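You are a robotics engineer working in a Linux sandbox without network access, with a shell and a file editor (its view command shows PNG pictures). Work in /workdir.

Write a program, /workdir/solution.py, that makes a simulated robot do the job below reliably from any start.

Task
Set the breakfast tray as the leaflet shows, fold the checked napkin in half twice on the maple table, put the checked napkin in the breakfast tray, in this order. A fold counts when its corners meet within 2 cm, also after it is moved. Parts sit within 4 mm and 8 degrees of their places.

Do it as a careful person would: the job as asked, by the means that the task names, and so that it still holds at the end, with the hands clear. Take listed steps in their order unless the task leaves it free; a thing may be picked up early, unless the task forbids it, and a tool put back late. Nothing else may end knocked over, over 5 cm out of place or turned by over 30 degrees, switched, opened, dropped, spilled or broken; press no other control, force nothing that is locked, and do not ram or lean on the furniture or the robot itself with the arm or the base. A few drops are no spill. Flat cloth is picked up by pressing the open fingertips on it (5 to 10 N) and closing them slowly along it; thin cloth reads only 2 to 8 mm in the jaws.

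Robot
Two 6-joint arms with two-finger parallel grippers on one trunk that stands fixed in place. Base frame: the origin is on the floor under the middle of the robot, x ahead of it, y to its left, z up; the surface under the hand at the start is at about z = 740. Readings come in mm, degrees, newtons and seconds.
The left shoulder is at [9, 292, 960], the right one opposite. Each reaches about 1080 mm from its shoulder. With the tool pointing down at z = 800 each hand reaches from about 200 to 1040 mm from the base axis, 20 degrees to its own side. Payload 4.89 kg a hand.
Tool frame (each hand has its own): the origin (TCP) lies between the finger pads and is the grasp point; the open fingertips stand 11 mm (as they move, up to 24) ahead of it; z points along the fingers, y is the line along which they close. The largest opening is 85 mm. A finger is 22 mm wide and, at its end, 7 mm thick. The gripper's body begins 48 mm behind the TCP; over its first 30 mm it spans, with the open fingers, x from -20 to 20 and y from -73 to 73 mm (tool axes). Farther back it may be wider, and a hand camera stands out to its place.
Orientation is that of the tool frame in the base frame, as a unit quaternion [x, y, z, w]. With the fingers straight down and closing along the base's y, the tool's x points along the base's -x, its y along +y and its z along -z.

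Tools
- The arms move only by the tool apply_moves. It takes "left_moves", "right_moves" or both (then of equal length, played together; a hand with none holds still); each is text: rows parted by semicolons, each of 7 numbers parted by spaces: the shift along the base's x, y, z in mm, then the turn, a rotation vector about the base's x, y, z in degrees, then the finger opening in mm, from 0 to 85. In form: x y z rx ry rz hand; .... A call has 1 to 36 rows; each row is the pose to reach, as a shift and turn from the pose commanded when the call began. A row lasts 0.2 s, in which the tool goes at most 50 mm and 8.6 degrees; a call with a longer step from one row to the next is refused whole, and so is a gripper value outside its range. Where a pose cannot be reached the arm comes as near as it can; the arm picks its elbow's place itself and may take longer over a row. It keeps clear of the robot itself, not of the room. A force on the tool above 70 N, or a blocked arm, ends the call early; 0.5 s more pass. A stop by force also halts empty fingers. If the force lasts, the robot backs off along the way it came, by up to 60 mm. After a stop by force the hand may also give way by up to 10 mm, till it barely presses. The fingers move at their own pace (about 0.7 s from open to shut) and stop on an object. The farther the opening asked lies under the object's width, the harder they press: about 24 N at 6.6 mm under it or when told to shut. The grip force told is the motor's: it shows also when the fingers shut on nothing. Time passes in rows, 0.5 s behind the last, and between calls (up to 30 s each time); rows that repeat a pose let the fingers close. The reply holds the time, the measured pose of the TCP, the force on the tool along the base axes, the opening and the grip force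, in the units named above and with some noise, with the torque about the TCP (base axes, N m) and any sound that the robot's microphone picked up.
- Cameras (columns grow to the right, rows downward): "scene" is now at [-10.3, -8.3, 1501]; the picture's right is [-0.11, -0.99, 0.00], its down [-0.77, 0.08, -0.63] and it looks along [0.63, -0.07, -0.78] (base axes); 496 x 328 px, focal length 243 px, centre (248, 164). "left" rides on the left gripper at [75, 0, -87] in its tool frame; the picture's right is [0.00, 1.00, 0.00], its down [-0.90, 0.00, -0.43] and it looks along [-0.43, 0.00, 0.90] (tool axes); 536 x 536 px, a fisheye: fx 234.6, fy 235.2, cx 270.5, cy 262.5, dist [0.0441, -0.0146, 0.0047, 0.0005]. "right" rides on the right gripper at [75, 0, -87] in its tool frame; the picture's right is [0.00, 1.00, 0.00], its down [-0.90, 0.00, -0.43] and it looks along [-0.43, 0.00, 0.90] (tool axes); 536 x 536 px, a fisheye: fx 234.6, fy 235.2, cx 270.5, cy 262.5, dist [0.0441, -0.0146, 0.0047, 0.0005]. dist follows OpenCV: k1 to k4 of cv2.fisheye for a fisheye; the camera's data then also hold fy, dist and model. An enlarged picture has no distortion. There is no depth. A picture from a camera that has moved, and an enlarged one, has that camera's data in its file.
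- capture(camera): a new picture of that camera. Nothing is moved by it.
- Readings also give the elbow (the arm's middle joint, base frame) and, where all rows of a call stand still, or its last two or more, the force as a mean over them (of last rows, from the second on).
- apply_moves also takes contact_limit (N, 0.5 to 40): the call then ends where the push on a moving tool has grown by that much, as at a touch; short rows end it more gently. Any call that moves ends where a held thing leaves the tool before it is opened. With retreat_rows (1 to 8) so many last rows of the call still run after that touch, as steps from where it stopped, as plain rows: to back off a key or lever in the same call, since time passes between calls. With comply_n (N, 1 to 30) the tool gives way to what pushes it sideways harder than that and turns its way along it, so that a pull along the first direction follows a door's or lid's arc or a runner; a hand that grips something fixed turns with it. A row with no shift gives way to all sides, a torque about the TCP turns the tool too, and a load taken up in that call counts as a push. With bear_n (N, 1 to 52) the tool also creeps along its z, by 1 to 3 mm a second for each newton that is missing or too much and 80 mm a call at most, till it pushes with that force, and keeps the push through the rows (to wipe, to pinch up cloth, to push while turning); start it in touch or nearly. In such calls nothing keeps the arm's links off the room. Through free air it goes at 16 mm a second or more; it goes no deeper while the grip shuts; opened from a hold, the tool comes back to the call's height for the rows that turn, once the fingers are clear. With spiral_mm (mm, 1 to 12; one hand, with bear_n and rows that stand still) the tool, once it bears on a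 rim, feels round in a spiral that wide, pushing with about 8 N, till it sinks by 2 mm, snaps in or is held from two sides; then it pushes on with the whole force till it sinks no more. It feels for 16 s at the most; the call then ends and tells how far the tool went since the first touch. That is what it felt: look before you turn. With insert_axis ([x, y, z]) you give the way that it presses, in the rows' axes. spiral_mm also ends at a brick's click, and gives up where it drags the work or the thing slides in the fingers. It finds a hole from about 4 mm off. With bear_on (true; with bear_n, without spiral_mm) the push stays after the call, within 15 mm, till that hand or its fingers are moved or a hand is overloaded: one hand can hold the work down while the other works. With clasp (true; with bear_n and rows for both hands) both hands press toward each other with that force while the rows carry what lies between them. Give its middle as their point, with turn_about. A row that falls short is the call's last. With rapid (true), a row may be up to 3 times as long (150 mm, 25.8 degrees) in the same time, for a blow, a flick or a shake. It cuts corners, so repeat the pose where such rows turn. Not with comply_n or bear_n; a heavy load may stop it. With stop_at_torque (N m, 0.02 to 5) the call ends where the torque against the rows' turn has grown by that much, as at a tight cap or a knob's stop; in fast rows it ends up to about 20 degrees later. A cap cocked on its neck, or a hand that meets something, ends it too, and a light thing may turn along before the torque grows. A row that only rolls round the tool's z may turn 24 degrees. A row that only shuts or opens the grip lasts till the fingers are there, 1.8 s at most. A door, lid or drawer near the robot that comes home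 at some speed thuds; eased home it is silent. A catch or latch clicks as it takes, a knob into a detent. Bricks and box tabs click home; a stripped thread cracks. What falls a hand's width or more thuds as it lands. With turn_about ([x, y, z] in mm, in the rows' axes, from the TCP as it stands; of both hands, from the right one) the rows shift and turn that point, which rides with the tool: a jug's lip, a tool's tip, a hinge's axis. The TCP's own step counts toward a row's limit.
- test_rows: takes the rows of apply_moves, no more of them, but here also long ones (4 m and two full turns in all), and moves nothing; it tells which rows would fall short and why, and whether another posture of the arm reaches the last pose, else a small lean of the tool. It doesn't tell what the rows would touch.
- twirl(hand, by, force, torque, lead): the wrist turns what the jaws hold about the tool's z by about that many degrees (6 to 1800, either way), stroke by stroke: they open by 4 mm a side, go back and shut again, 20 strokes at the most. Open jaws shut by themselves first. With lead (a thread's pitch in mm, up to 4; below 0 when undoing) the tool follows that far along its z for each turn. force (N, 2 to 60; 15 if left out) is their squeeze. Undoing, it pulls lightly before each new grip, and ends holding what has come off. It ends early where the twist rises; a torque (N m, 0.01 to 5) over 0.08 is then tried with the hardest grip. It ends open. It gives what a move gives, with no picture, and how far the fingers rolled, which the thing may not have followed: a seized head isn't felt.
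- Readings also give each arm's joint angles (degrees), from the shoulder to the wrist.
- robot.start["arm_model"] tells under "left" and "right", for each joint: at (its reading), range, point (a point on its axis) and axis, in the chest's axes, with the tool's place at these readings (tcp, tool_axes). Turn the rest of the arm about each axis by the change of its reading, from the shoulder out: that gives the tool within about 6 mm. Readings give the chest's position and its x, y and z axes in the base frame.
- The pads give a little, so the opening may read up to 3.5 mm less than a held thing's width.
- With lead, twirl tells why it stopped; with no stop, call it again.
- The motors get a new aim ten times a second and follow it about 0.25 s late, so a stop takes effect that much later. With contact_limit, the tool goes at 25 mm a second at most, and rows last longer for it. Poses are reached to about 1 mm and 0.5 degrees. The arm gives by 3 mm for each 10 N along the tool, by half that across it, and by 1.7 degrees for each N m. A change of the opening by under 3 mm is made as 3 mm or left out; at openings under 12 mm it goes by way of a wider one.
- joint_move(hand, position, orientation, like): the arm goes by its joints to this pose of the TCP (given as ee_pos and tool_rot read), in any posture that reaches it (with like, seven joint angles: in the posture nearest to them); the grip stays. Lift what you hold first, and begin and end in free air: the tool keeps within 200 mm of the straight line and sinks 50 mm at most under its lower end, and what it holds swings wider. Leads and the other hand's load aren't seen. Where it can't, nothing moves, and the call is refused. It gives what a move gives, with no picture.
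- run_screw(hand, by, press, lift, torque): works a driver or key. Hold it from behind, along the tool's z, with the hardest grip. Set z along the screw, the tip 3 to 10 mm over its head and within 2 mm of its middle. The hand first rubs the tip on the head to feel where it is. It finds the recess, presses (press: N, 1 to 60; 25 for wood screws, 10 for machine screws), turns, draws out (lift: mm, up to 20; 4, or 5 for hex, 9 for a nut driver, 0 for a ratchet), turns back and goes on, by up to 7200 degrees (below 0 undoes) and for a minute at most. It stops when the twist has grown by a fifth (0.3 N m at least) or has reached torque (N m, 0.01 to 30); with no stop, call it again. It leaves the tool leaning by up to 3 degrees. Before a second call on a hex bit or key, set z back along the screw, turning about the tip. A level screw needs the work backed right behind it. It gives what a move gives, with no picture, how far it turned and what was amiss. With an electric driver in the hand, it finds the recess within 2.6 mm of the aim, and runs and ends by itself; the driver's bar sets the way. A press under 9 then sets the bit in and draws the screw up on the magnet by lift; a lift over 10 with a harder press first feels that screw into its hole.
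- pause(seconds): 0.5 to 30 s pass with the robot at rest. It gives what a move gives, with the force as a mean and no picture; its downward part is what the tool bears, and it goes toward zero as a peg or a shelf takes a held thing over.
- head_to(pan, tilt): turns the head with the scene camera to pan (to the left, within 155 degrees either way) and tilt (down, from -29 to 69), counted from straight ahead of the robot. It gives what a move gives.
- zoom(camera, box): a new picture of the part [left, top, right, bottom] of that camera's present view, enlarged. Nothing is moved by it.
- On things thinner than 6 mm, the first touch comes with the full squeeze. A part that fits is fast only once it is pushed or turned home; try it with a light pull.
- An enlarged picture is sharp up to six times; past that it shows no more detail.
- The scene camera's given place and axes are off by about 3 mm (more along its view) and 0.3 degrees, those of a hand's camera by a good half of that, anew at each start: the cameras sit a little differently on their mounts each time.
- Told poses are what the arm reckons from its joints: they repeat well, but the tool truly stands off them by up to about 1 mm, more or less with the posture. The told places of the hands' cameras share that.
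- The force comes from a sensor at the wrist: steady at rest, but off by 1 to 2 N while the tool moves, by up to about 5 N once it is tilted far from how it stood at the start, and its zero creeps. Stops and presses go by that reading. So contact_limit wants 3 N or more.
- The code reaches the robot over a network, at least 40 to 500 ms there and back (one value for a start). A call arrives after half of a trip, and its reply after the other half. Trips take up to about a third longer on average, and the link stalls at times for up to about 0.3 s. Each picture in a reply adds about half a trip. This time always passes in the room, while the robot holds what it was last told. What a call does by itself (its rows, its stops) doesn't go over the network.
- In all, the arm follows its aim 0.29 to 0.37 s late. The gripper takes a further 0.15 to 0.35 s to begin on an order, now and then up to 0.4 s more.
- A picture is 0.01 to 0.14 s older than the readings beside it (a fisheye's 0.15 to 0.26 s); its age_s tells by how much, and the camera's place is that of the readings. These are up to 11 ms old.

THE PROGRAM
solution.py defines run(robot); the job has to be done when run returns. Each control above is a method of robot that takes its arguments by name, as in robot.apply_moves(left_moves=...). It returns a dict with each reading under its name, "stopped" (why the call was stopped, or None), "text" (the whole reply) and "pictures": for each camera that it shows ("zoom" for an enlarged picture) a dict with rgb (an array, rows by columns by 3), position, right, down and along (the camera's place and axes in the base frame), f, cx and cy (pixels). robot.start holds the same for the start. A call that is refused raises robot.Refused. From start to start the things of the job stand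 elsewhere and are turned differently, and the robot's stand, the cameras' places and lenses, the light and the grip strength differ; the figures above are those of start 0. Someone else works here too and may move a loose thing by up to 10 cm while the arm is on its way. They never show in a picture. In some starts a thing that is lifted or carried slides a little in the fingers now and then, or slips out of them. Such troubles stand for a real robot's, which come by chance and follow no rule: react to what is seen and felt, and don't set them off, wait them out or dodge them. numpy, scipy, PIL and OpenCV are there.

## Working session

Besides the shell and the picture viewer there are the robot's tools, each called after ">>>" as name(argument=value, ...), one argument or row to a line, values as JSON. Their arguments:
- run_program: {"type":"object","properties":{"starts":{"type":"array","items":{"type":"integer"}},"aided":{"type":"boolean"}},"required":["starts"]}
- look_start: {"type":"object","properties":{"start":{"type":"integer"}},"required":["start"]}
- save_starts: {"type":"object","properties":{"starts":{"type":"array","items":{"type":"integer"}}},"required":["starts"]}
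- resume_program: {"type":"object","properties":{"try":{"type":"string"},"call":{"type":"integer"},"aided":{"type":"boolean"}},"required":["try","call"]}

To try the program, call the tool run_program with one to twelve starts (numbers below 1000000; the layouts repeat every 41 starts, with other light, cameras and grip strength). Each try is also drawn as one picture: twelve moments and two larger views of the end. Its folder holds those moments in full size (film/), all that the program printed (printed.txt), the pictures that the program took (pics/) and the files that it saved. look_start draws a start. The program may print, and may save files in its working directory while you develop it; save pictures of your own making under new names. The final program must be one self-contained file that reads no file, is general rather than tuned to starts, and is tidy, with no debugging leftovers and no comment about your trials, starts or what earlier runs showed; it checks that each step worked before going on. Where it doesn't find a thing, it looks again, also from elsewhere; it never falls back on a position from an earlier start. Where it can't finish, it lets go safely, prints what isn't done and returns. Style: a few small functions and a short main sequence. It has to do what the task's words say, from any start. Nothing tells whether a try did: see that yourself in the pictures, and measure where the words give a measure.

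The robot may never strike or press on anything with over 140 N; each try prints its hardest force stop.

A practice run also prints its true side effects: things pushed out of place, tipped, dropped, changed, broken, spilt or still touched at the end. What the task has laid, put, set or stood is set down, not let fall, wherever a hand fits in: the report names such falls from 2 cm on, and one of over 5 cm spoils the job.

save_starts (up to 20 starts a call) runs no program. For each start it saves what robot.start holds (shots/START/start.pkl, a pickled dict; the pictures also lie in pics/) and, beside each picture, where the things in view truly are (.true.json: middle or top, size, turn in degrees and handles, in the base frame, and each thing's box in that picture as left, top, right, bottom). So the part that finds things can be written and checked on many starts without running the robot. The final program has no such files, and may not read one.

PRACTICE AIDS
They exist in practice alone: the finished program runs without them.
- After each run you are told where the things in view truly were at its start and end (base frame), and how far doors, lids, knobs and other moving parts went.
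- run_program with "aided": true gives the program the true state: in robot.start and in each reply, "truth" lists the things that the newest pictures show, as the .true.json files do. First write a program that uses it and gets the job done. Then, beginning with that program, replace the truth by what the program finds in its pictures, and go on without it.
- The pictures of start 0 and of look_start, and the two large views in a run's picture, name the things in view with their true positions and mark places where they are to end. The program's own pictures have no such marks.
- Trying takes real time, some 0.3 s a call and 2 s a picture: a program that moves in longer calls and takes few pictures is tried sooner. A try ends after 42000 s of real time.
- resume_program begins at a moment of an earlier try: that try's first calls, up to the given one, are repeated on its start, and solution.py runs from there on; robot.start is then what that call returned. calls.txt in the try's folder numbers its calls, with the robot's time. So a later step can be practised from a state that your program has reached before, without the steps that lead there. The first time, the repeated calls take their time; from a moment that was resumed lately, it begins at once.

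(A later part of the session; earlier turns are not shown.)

>>> run_program(
  starts=[0,6,7,13,16,17,20,22,25,27,30,33],
  aided=true,
)

```text
start 0: the program ran to its end; ended at 411 s after 304 calls; force stops 0; side effects: none; picture: runs/025_start0/film.png
truly, at the start (base frame, mm): breakfast tray middle [704.0, -436.0, 751.0], turned -14.0 degrees; egg cup middle [717.0, 141.0, 766.0], turned -87.0 degrees; boiled egg middle [826.0, 148.0, 772.0], turned -87.0 degrees; egg cup middle [720.0, 61.0, 766.0], turned -87.0 degrees; boiled egg middle [830.0, 68.0, 772.0], turned -87.0 degrees; small salt shaker middle [635.0, 58.0, 772.0], turned -87.0 degrees; small pepper shaker middle [632.0, 137.0, 772.0], turned -87.0 degrees; checked napkin middle [800.0, -199.0, 763.0], its own corners [[850.0, -143.0, 749.0], [838.0, -255.0, 741.0], [856.0, -261.0, 741.0], [728.0, -199.0, 741.0]], 20% lying open; maple table top [722.0, -90.0, 740.0], turned -90.0 degrees; breakfast tray top [694.0, -474.0, 745.0], turned -14.0 degrees; grey side tray middle [737.0, 142.0, 749.0], turned -87.0 degrees
truly, at the end (base frame, mm): breakfast tray middle [704.0, -436.0, 751.0], turned -14.0 degrees; egg cup middle [717.0, 141.0, 766.0], turned -87.0 degrees; boiled egg middle [826.0, 148.0, 772.0], turned -87.0 degrees; egg cup middle [720.0, 61.0, 766.0], turned -87.0 degrees; boiled egg middle [830.0, 68.0, 772.0], turned -87.0 degrees; small salt shaker middle [635.0, 58.0, 772.0], turned -87.0 degrees; small pepper shaker middle [632.0, 137.0, 772.0], turned -87.0 degrees; checked napkin middle [416.0, 102.0, 746.0], its own corners [[507.0, 56.0, 741.0], [476.0, 34.0, 751.0], [481.0, 67.0, 741.0], [509.0, 59.0, 744.0]], 27% lying open;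 maple table top [722.0, -90.0, 740.0], turned -90.0 degrees; breakfast tray top [694.0, -474.0, 745.0], turned -14.0 degrees; teal t-shirt middle [705.0, 450.0, 777.0], its own corners (two of the hem, then the upper outer ends) [[623.0, 440.0, 746.0], [693.0, 454.0, 745.0], [752.0, 352.0, 745.0], [647.0, 524.0, 745.0]], the middle of its top edge [794.0, 424.0, 746.0], 20% lying open; small white wash tub middle [707.0, 435.0, 782.0], turned -90.0 degrees

start 6: the program ran to its end; ended at 462 s after 288 calls; force stops 0; side effects: none; picture: runs/025_start6/film.png
truly, at the start (base frame, mm): breakfast tray middle [862.0, -451.0, 751.0], turned 80.0 degrees; egg cup middle [734.0, 235.0, 766.0], turned -91.0 degrees; boiled egg middle [844.0, 235.0, 772.0], turned -91.0 degrees; egg cup middle [733.0, 155.0, 766.0], turned -91.0 degrees; boiled egg middle [843.0, 155.0, 772.0], turned -91.0 degrees; small salt shaker middle [648.0, 156.0, 772.0], turned -91.0 degrees; small pepper shaker middle [649.0, 236.0, 772.0], turned -91.0 degrees; checked napkin middle [700.0, -134.0, 762.0], its own corners [[771.0, -73.0, 741.0], [723.0, -185.0, 741.0], [722.0, -200.0, 765.0], [624.0, -43.0, 741.0]], 24% lying open; maple table top [722.0, 10.0, 740.0], turned -90.0 degrees; breakfast tray top [900.0, -458.0, 745.0], turned 80.0 degrees; grey side tray middle [754.0, 235.0, 749.0], turned -91.0 degrees
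truly, at the end (base frame, mm): breakfast tray middle [862.0, -451.0, 751.0], turned 80.0 degrees; egg cup middle [734.0, 235.0, 766.0], turned -91.0 degrees; boiled egg middle [844.0, 235.0, 772.0], turned -91.0 degrees; egg cup middle [733.0, 155.0, 766.0], turned -91.0 degrees; boiled egg middle [843.0, 155.0, 772.0], turned -91.0 degrees; small salt shaker middle [648.0, 156.0, 772.0], turned -91.0 degrees; small pepper shaker middle [649.0, 236.0, 772.0], turned -91.0 degrees; checked napkin middle [407.0, 65.0, 742.0], its own corners [[342.0, -85.0, 741.0], [341.0, 201.0, 747.0], [330.0, 210.0, 741.0], [347.0, -88.0, 741.0]], 51% lying open; maple table top [722.0, 10.0, 740.0], turned -90.0 degrees; breakfast tray top [900.0, -458.0, 745.0], turned 80.0 degrees; teal t-shirt middle [706.0, 549.0, 777.0], its own corners (two of the hem, then the upper outer ends) [[623.0, 540.0, 746.0], [693.0, 554.0, 745.0], [752.0, 452.0, 745.0], [647.0, 624.0, 745.0]], the middle of its top edge [794.0, 524.0, 746.0], 20% lying open; small white wash tub middle [707.0, 535.0, 782.0], turned -90.0 degrees

start 7: the program ran to its end; ended at 395 s after 296 calls; force stops 0; side effects: none; picture: runs/025_start7/film.png
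truly, at the start (base frame, mm): breakfast tray middle [754.0, -591.0, 751.0], turned 154.0 degrees; egg cup middle [776.0, 46.0, 766.0], turned -89.0 degrees; boiled egg middle [886.0, 49.0, 772.0], turned -89.0 degrees; egg cup middle [777.0, -34.0, 766.0], turned -89.0 degrees; boiled egg middle [887.0, -31.0, 772.0], turned -89.0 degrees; small salt shaker middle [692.0, -36.0, 772.0], turned -89.0 degrees; small pepper shaker middle [691.0, 44.0, 772.0], turned -89.0 degrees; checked napkin middle [824.0, -295.0, 760.0], its own corners [[894.0, -246.0, 743.0], [868.0, -348.0, 741.0], [878.0, -366.0, 741.0], [705.0, -284.0, 741.0]], 25% lying open; maple table top [772.0, -190.0, 740.0], turned -90.0 degrees; breakfast tray top [771.0, -555.0, 745.0], turned 154.0 degrees; grey side tray middle [796.0, 46.0, 749.0], turned -89.0 degrees; teal t-shirt middle [755.0, 350.0, 777.0], its own corners (two of the hem, then the upper outer ends) [[673.0, 340.0, 746.0], [743.0, 354.0, 745.0], [802.0, 252.0, 745.0], [697.0, 424.0, 745.0]], the middle of its top edge [844.0, 324.0, 746.0], 20% lying open; small white wash tub middle [757.0, 335.0, 782.0], turned -90.0 degrees
truly, at the end (base frame, mm): breakfast tray middle [754.0, -591.0, 751.0], turned 154.0 degrees; egg cup middle [776.0, 46.0, 766.0], turned -89.0 degrees; boiled egg middle [886.0, 49.0, 772.0], turned -89.0 degrees; egg cup middle [777.0, -34.0, 766.0], turned -89.0 degrees; boiled egg middle [887.0, -31.0, 772.0], turned -89.0 degrees; small salt shaker middle [692.0, -36.0, 772.0], turned -89.0 degrees; small pepper shaker middle [691.0, 44.0, 772.0], turned -89.0 degrees; checked napkin middle [550.0, -18.0, 758.0], its own corners [[540.0, 124.0, 741.0], [517.0, -26.0, 750.0], [585.0, -144.0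, 741.0], [541.0, -6.0, 741.0]], 26% lying open; maple table top [772.0, -190.0, 740.0], turned -90.0 degrees; breakfast tray top [771.0, -555.0, 745.0], turned 154.0 degrees

start 13: the program ran to its end; ended at 389 s after 194 calls; force stops 0; side effects: none; picture: runs/025_start13/film.png
truly, at the start (base frame, mm): breakfast tray middle [687.0, -573.0, 751.0], turned -94.0 degrees; egg cup middle [769.0, 100.0, 766.0], turned -92.0 degrees; boiled egg middle [879.0, 97.0, 772.0], turned -92.0 degrees; egg cup middle [766.0, 20.0, 766.0], turned -92.0 degrees; boiled egg middle [876.0, 17.0, 772.0], turned -92.0 degrees; small salt shaker middle [681.0, 23.0, 772.0], turned -92.0 degrees; small pepper shaker middle [684.0, 103.0, 772.0], turned -92.0 degrees; checked napkin middle [835.0, -255.0, 762.0], its own corners [[903.0, -227.0, 754.0], [853.0, -318.0, 741.0], [863.0, -338.0, 741.0], [762.0, -228.0, 741.0]], 21% lying open; maple table top [772.0, -140.0, 740.0], turned -90.0 degrees; breakfast tray top [648.0, -570.0, 745.0], turned -94.0 degrees; grey side tray middle [789.0, 99.0, 749.0], turned -92.0 degrees
truly, at the end (base frame, mm): breakfast tray middle [687.0, -573.0, 751.0], turned -94.0 degrees; egg cup middle [769.0, 100.0, 766.0], turned -92.0 degrees; boiled egg middle [879.0, 97.0, 772.0], turned -92.0 degrees; egg cup middle [766.0, 20.0, 766.0], turned -92.0 degrees; boiled egg middle [876.0, 17.0, 772.0], turned -92.0 degrees; small salt shaker middle [681.0, 23.0, 772.0], turned -92.0 degrees; small pepper shaker middle [684.0, 103.0, 772.0], turned -92.0 degrees; checked napkin middle [524.0, -137.0, 751.0], its own corners [[537.0, -105.0, 741.0], [569.0, -39.0, 749.0], [460.0, -243.0, 741.0], [509.0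, -170.0, 746.0]], 28% lying open; maple table top [772.0, -140.0, 740.0], turned -90.0 degrees; breakfast tray top [648.0, -570.0, 745.0], turned -94.0 degrees

start 16: the program ran to its end; ended at 467 s after 224 calls; force stops 0; side effects: none; picture: runs/025_start16/film.png
truly, at the start (base frame, mm): breakfast tray middle [717.0, -450.0, 751.0], turned -6.0 degrees; egg cup middle [723.0, 139.0, 766.0], turned -95.0 degrees; boiled egg middle [833.0, 131.0, 772.0], turned -95.0 degrees; egg cup middle [716.0, 60.0, 766.0], turned -95.0 degrees; boiled egg middle [826.0, 51.0, 772.0], turned -95.0 degrees; small salt shaker middle [631.0, 67.0, 772.0], turned -95.0 degrees; small pepper shaker middle [638.0, 147.0, 772.0], turned -95.0 degrees; checked napkin middle [698.0, -156.0, 759.0], its own corners [[765.0, -105.0, 742.0], [721.0, -214.0, 741.0], [735.0, -211.0, 745.0], [596.0, -68.0, 741.0]], 24% lying open; maple table top [722.0, -90.0, 740.0], turned -90.0 degrees; breakfast tray top [712.0, -489.0, 745.0], turned -6.0 degrees; grey side tray middle [743.0, 138.0, 749.0], turned -95.0 degrees
truly, at the end (base frame, mm): breakfast tray middle [717.0, -450.0, 751.0], turned -6.0 degrees; egg cup middle [723.0, 139.0, 766.0], turned -95.0 degrees; boiled egg middle [833.0, 131.0, 772.0], turned -95.0 degrees; egg cup middle [716.0, 60.0, 766.0], turned -95.0 degrees; boiled egg middle [826.0, 51.0, 772.0], turned -95.0 degrees; small salt shaker middle [631.0, 67.0, 772.0], turned -95.0 degrees; small pepper shaker middle [638.0, 147.0, 772.0], turned -95.0 degrees; checked napkin middle [467.0, -109.0, 747.0], its own corners [[488.0, -28.0, 741.0], [454.0, -252.0, 742.0], [408.0, -129.0, 741.0], [459.0, 51.0, 754.0]],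 63% lying open; maple table top [722.0, -90.0, 740.0], turned -90.0 degrees; breakfast tray top [712.0, -489.0, 745.0], turned -6.0 degrees; teal t-shirt middle [705.0, 450.0, 777.0], its own corners (two of the hem, then the upper outer ends) [[623.0, 440.0, 746.0], [693.0, 454.0, 745.0], [752.0, 352.0, 745.0], [647.0, 524.0, 745.0]], the middle of its top edge [794.0, 424.0, 746.0], 20% lying open; small white wash tub middle [707.0, 435.0, 782.0], turned -90.0 degrees

start 17: the program ran to its end; ended at 448 s after 290 calls; force stops 0; side effects: none; picture: runs/025_start17/film.png
truly, at the start (base frame, mm): breakfast tray middle [723.0, -439.0, 751.0], turned 28.0 degrees; egg cup middle [722.0, 137.0, 766.0], turned -86.0 degrees; boiled egg middle [832.0, 146.0, 772.0], turned -86.0 degrees; egg cup middle [727.0, 57.0, 766.0], turned -86.0 degrees; boiled egg middle [837.0, 66.0, 772.0], turned -86.0 degrees; small salt shaker middle [643.0, 52.0, 772.0], turned -86.0 degrees; small pepper shaker middle [637.0, 132.0, 772.0], turned -86.0 degrees; checked napkin middle [799.0, -161.0, 762.0], its own corners [[863.0, -111.0, 742.0], [819.0, -224.0, 741.0], [838.0, -225.0, 741.0], [715.0, -90.0, 741.0]], 21% lying open; maple table top [722.0, -90.0, 740.0], turned -90.0 degrees; breakfast tray top [741.0, -474.0, 745.0], turned 28.0 degrees; grey side tray middle [742.0, 138.0, 749.0], turned -86.0 degrees
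truly, at the end (base frame, mm): breakfast tray middle [723.0, -439.0, 751.0], turned 28.0 degrees; egg cup middle [722.0, 137.0, 766.0], turned -86.0 degrees; boiled egg middle [832.0, 146.0, 772.0], turned -86.0 degrees; egg cup middle [727.0, 57.0, 766.0], turned -86.0 degrees; boiled egg middle [837.0, 66.0, 772.0], turned -86.0 degrees; small salt shaker middle [643.0, 52.0, 772.0], turned -86.0 degrees; small pepper shaker middle [637.0, 132.0, 772.0], turned -86.0 degrees; checked napkin middle [766.0, -450.0, 758.0], its own corners [[726.0, -578.0, 759.0], [693.0, -420.0, 769.0], [705.0, -408.0, 752.0], [728.0, -535.0, 760.0]], 28% lying open; maple table top [722.0, -90.0, 740.0], turned -90.0 degrees; breakfast tray top [741.0, -474.0, 745.0], turned 28.0 degrees; teal t-shirt middle [706.0, 449.0, 777.0], its own corners (two of the hem, then the upper outer ends) [[623.0, 440.0, 746.0], [693.0, 454.0, 745.0], [752.0, 352.0, 745.0], [647.0, 524.0, 745.0]], the middle of its top edge [794.0, 424.0, 746.0], 20% lying open; small white wash tub middle [707.0, 435.0, 782.0], turned -90.0 degrees

start 20: the program ran to its end; ended at 435 s after 239 calls; force stops 0; side effects: none; picture: runs/025_start20/film.png
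truly, at the start (base frame, mm): breakfast tray middle [710.0, -597.0, 751.0], turned -74.0 degrees; egg cup middle [787.0, 80.0, 766.0], turned -90.0 degrees; boiled egg middle [897.0, 81.0, 772.0], turned -90.0 degrees; egg cup middle [787.0, 0.0, 766.0], turned -90.0 degrees; boiled egg middle [897.0, 1.0, 772.0], turned -90.0 degrees; small salt shaker middle [702.0, 0.0, 772.0], turned -90.0 degrees; small pepper shaker middle [702.0, 80.0, 772.0], turned -90.0 degrees; checked napkin middle [789.0, -221.0, 759.0], its own corners [[846.0, -169.0, 769.0], [819.0, -269.0, 741.0], [825.0, -319.0, 741.0], [702.0, -149.0, 741.0]], 26% lying open; maple table top [772.0, -140.0, 740.0], turned -90.0 degrees; breakfast tray top [673.0, -608.0, 745.0], turned -74.0 degrees; grey side tray middle [807.0, 80.0, 749.0], turned -90.0 degrees
truly, at the end (base frame, mm): breakfast tray middle [710.0, -597.0, 751.0], turned -74.0 degrees; egg cup middle [787.0, 80.0, 766.0], turned -90.0 degrees; boiled egg middle [897.0, 81.0, 772.0], turned -90.0 degrees; egg cup middle [787.0, 0.0, 766.0], turned -90.0 degrees; boiled egg middle [897.0, 1.0, 772.0], turned -90.0 degrees; small salt shaker middle [702.0, 0.0, 772.0], turned -90.0 degrees; small pepper shaker middle [702.0, 80.0, 772.0], turned -90.0 degrees; checked napkin middle [499.0, 13.0, 747.0], its own corners [[590.0, 43.0, 743.0], [488.0, -179.0, 741.0], [491.0, 18.0, 744.0], [494.0, 200.0, 741.0]], 66% lying open; maple table top [772.0, -140.0, 740.0], turned -90.0 degrees; breakfast tray top [673.0, -608.0, 745.0], turned -74.0 degrees

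start 22: the program ran to its end; ended at 462 s after 303 calls; force stops 0; side effects: none; picture: runs/025_start22/film.png
truly, at the start (base frame, mm): breakfast tray middle [704.0, -456.0, 751.0], turned -29.0 degrees; egg cup middle [737.0, 130.0, 766.0], turned -90.0 degrees; boiled egg middle [847.0, 131.0, 772.0], turned -90.0 degrees; egg cup middle [737.0, 50.0, 766.0], turned -90.0 degrees; boiled egg middle [847.0, 51.0, 772.0], turned -90.0 degrees; small salt shaker middle [652.0, 50.0, 772.0], turned -90.0 degrees; small pepper shaker middle [652.0, 130.0, 772.0], turned -90.0 degrees; checked napkin middle [770.0, -217.0, 763.0], its own corners [[836.0, -177.0, 754.0], [796.0, -285.0, 741.0], [816.0, -281.0, 743.0], [683.0, -202.0, 741.0]], 20% lying open; maple table top [722.0, -90.0, 740.0], turned -90.0 degrees; breakfast tray top [685.0, -490.0, 745.0], turned -29.0 degrees; grey side tray middle [757.0, 130.0, 749.0], turned -90.0 degrees; small white wash tub middle [707.0, 435.0, 782.0], turned -90.0 degrees; teal t-shirt middle [705.0, 450.0, 777.0], its own corners (two of the hem, then the upper outer ends) [[623.0, 440.0, 746.0], [693.0, 454.0, 745.0], [752.0, 352.0, 745.0], [647.0, 524.0, 745.0]], the middle of its top edge [794.0, 424.0, 746.0], 20% lying open
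truly, at the end (base frame, mm): breakfast tray middle [704.0, -456.0, 751.0], turned -29.0 degrees; egg cup middle [737.0, 130.0, 766.0], turned -90.0 degrees; boiled egg middle [847.0, 131.0, 772.0], turned -90.0 degrees; egg cup middle [737.0, 50.0, 766.0], turned -90.0 degrees; boiled egg middle [847.0, 51.0, 772.0], turned -90.0 degrees; small salt shaker middle [652.0, 50.0, 772.0], turned -90.0 degrees; small pepper shaker middle [652.0, 130.0, 772.0], turned -90.0 degrees; checked napkin middle [509.0, -148.0, 750.0], its own corners [[455.0, -20.0, 741.0], [377.0, -237.0, 741.0], [537.0, -136.0, 745.0], [590.0, -58.0, 740.0]], 50% lying open; maple table top [722.0, -90.0, 740.0], turned -90.0 degrees; breakfast tray top [685.0, -490.0, 745.0], turned -29.0 degrees; teal t-shirt middle [705.0, 450.0, 777.0], its own corners (two of the hem, then the upper outer ends) [[623.0, 440.0, 746.0], [693.0, 454.0, 745.0], [752.0, 352.0, 745.0], [647.0, 524.0, 745.0]], the middle of its top edge [794.0, 424.0, 746.0], 20% lying open; small white wash tub middle [707.0, 435.0, 782.0], turned -90.0 degrees

start 25: the program ran to its end; ended at 435 s after 315 calls; force stops 0; side effects: none; picture: runs/025_start25/film.png
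truly, at the start (base frame, mm): breakfast tray middle [569.0, -589.0, 751.0], turned -107.0 degrees; egg cup middle [728.0, 84.0, 766.0], turned -90.0 degrees; boiled egg middle [838.0, 84.0, 772.0], turned -90.0 degrees; egg cup middle [727.0, 4.0, 766.0], turned -90.0 degrees; boiled egg middle [837.0, 4.0, 772.0], turned -90.0 degrees; small salt shaker middle [642.0, 4.0, 772.0], turned -90.0 degrees; small pepper shaker middle [643.0, 84.0, 772.0], turned -90.0 degrees; checked napkin middle [733.0, -218.0, 760.0], its own corners [[800.0, -180.0, 741.0], [757.0, -273.0, 741.0], [783.0, -277.0, 742.0], [636.0, -211.0, 741.0]], 21% lying open; maple table top [722.0, -140.0, 740.0], turned -90.0 degrees; breakfast tray top [532.0, -578.0, 745.0], turned -107.0 degrees; teal t-shirt middle [705.0, 400.0, 777.0], its own corners (two of the hem, then the upper outer ends) [[623.0, 390.0, 746.0], [693.0, 404.0, 745.0], [752.0, 302.0, 745.0], [647.0, 474.0, 745.0]], the middle of its top edge [794.0, 374.0, 746.0], 20% lying open; small white wash tub middle [707.0, 385.0, 782.0], turned -90.0 degrees
truly, at the end (base frame, mm): breakfast tray middle [569.0, -589.0, 751.0], turned -107.0 degrees; egg cup middle [728.0, 84.0, 766.0], turned -90.0 degrees; boiled egg middle [838.0, 84.0, 772.0], turned -90.0 degrees; egg cup middle [727.0, 4.0, 766.0], turned -90.0 degrees; boiled egg middle [837.0, 4.0, 772.0], turned -90.0 degrees; small salt shaker middle [642.0, 4.0, 772.0], turned -90.0 degrees; small pepper shaker middle [643.0, 84.0, 772.0], turned -90.0 degrees; checked napkin middle [489.0, -120.0, 748.0], its own corners [[393.0, 21.0, 744.0], [525.0, 28.0, 741.0], [558.0, -167.0, 741.0], [385.0, -243.0, 741.0]], 63% lying open; maple table top [722.0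, -140.0, 740.0], turned -90.0 degrees; breakfast tray top [532.0, -578.0, 745.0], turned -107.0 degrees; teal t-shirt middle [705.0, 400.0, 777.0], its own corners (two of the hem, then the upper outer ends) [[623.0, 390.0, 746.0], [693.0, 404.0, 745.0], [752.0, 302.0, 745.0], [647.0, 474.0, 745.0]], the middle of its top edge [794.0, 374.0, 746.0], 20% lying open; small white wash tub middle [707.0, 385.0, 782.0], turned -90.0 degrees

start 27: the program ran to its end; ended at 235 s after 165 calls; force stops 0; side effects: none; picture: runs/025_start27/film.png
truly, at the start (base frame, mm): breakfast tray middle [690.0, -444.0, 751.0], turned -55.0 degrees; egg cup middle [713.0, 151.0, 766.0], turned -93.0 degrees; boiled egg middle [823.0, 147.0, 772.0], turned -92.0 degrees; egg cup middle [709.0, 71.0, 766.0], turned -93.0 degrees; boiled egg middle [819.0, 67.0, 772.0], turned -92.0 degrees; small salt shaker middle [624.0, 74.0, 772.0], turned -93.0 degrees; small pepper shaker middle [628.0, 154.0, 772.0], turned -93.0 degrees; checked napkin middle [757.0, -183.0, 761.0], its own corners [[827.0, -136.0, 753.0], [789.0, -247.0, 741.0], [793.0, -239.0, 742.0], [670.0, -108.0, 741.0]], 21% lying open; maple table top [722.0, -90.0, 740.0], turned -90.0 degrees; breakfast tray top [658.0, -466.0, 745.0], turned -55.0 degrees; grey side tray middle [733.0, 150.0, 749.0], turned -93.0 degrees
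truly, at the end (base frame, mm): breakfast tray middle [690.0, -444.0, 751.0], turned -55.0 degrees; egg cup middle [713.0, 151.0, 766.0], turned -93.0 degrees; boiled egg middle [823.0, 147.0, 772.0], turned -92.0 degrees; egg cup middle [709.0, 71.0, 766.0], turned -93.0 degrees; boiled egg middle [819.0, 67.0, 772.0], turned -92.0 degrees; small salt shaker middle [624.0, 74.0, 772.0], turned -93.0 degrees; small pepper shaker middle [628.0, 154.0, 772.0], turned -93.0 degrees; checked napkin middle [491.0, -169.0, 750.0], its own corners [[487.0, -172.0, 741.0], [424.0, -212.0, 741.0], [380.0, -189.0, 741.0], [497.0, -166.0, 741.0]], 20% lying open; maple table top [722.0, -90.0, 740.0], turned -90.0 degrees; breakfast tray top [658.0, -466.0, 745.0], turned -55.0 degrees; teal t-shirt middle [705.0, 450.0, 777.0], its own corners (two of the hem, then the upper outer ends) [[623.0, 440.0, 746.0], [693.0, 454.0, 745.0], [752.0, 352.0, 745.0], [647.0, 524.0, 745.0]], the middle of its top edge [794.0, 424.0, 746.0], 20% lying open; small white wash tub middle [707.0, 435.0, 782.0], turned -90.0 degrees

start 30: the program ran to its end; ended at 460 s after 283 calls; force stops 0; side effects: none; picture: runs/025_start30/film.png
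truly, at the start (base frame, mm): breakfast tray middle [742.0, -442.0, 751.0], turned -176.0 degrees; egg cup middle [778.0, 151.0, 766.0], turned -87.0 degrees; boiled egg middle [888.0, 158.0, 772.0], turned -87.0 degrees; egg cup middle [782.0, 71.0, 766.0], turned -87.0 degrees; boiled egg middle [892.0, 78.0, 772.0], turned -87.0 degrees; small salt shaker middle [697.0, 67.0, 772.0], turned -87.0 degrees; small pepper shaker middle [693.0, 147.0, 772.0], turned -87.0 degrees; checked napkin middle [828.0, -183.0, 760.0], its own corners [[898.0, -134.0, 760.0], [850.0, -238.0, 741.0], [878.0, -249.0, 741.0], [725.0, -143.0, 741.0]], 22% lying open; maple table top [772.0, -90.0, 740.0], turned -90.0 degrees; breakfast tray top [739.0, -403.0, 745.0], turned -176.0 degrees; grey side tray middle [798.0, 152.0, 749.0], turned -87.0 degrees
truly, at the end (base frame, mm): breakfast tray middle [742.0, -442.0, 751.0], turned -176.0 degrees; egg cup middle [778.0, 151.0, 766.0], turned -87.0 degrees; boiled egg middle [888.0, 158.0, 772.0], turned -87.0 degrees; egg cup middle [782.0, 71.0, 766.0], turned -87.0 degrees; boiled egg middle [892.0, 78.0, 772.0], turned -87.0 degrees; small salt shaker middle [697.0, 67.0, 772.0], turned -87.0 degrees; small pepper shaker middle [693.0, 147.0, 772.0], turned -87.0 degrees; checked napkin middle [454.0, -150.0, 744.0], its own corners [[386.0, -73.0, 743.0], [380.0, -94.0, 741.0], [385.0, -85.0, 741.0], [391.0, -68.0, 749.0]], 27% lying open; maple table top [772.0, -90.0, 740.0], turned -90.0 degrees; breakfast tray top [739.0, -403.0, 745.0], turned -176.0 degrees

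start 33: the program ran to its end; ended at 452 s after 258 calls; force stops 0; side effects: none; picture: runs/025_start33/film.png
truly, at the start (base frame, mm): breakfast tray middle [713.0, -462.0, 751.0], turned -97.0 degrees; egg cup middle [731.0, 90.0, 766.0], turned -90.0 degrees; boiled egg middle [841.0, 92.0, 772.0], turned -90.0 degrees; egg cup middle [731.0, 10.0, 766.0], turned -90.0 degrees; boiled egg middle [841.0, 12.0, 772.0], turned -90.0 degrees; small salt shaker middle [646.0, 10.0, 772.0], turned -90.0 degrees; small pepper shaker middle [646.0, 90.0, 772.0], turned -90.0 degrees; checked napkin middle [715.0, -218.0, 761.0], its own corners [[786.0, -160.0, 742.0], [749.0, -286.0, 741.0], [763.0, -274.0, 741.0], [600.0, -178.0, 741.0]], 24% lying open; maple table top [722.0, -140.0, 740.0], turned -90.0 degrees; breakfast tray top [674.0, -457.0, 745.0], turned -97.0 degrees; grey side tray middle [751.0, 90.0, 749.0], turned -90.0 degrees
truly, at the end (base frame, mm): breakfast tray middle [713.0, -462.0, 751.0], turned -97.0 degrees; egg cup middle [731.0, 90.0, 766.0], turned -90.0 degrees; boiled egg middle [841.0, 92.0, 772.0], turned -90.0 degrees; egg cup middle [731.0, 10.0, 766.0], turned -90.0 degrees; boiled egg middle [841.0, 12.0, 772.0], turned -90.0 degrees; small salt shaker middle [646.0, 10.0, 772.0], turned -90.0 degrees; small pepper shaker middle [646.0, 90.0, 772.0], turned -90.0 degrees; checked napkin middle [467.0, -38.0, 746.0], its own corners [[400.0, -184.0, 741.0], [380.0, 39.0, 741.0], [580.0, 113.0, 742.0], [562.0, -101.0, 741.0]], 69% lying open; maple table top [722.0, -140.0, 740.0], turned -90.0 degrees; breakfast tray top [674.0, -457.0, 745.0], turned -97.0 degrees; teal t-shirt middle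 [705.0, 400.0, 777.0], its own corners (two of the hem, then the upper outer ends) [[623.0, 390.0, 746.0], [693.0, 404.0, 745.0], [752.0, 302.0, 745.0], [647.0, 474.0, 745.0]], the middle of its top edge [794.0, 374.0, 746.0], 20% lying open; small white wash tub middle [707.0, 385.0, 782.0], turned -90.0 degrees
```

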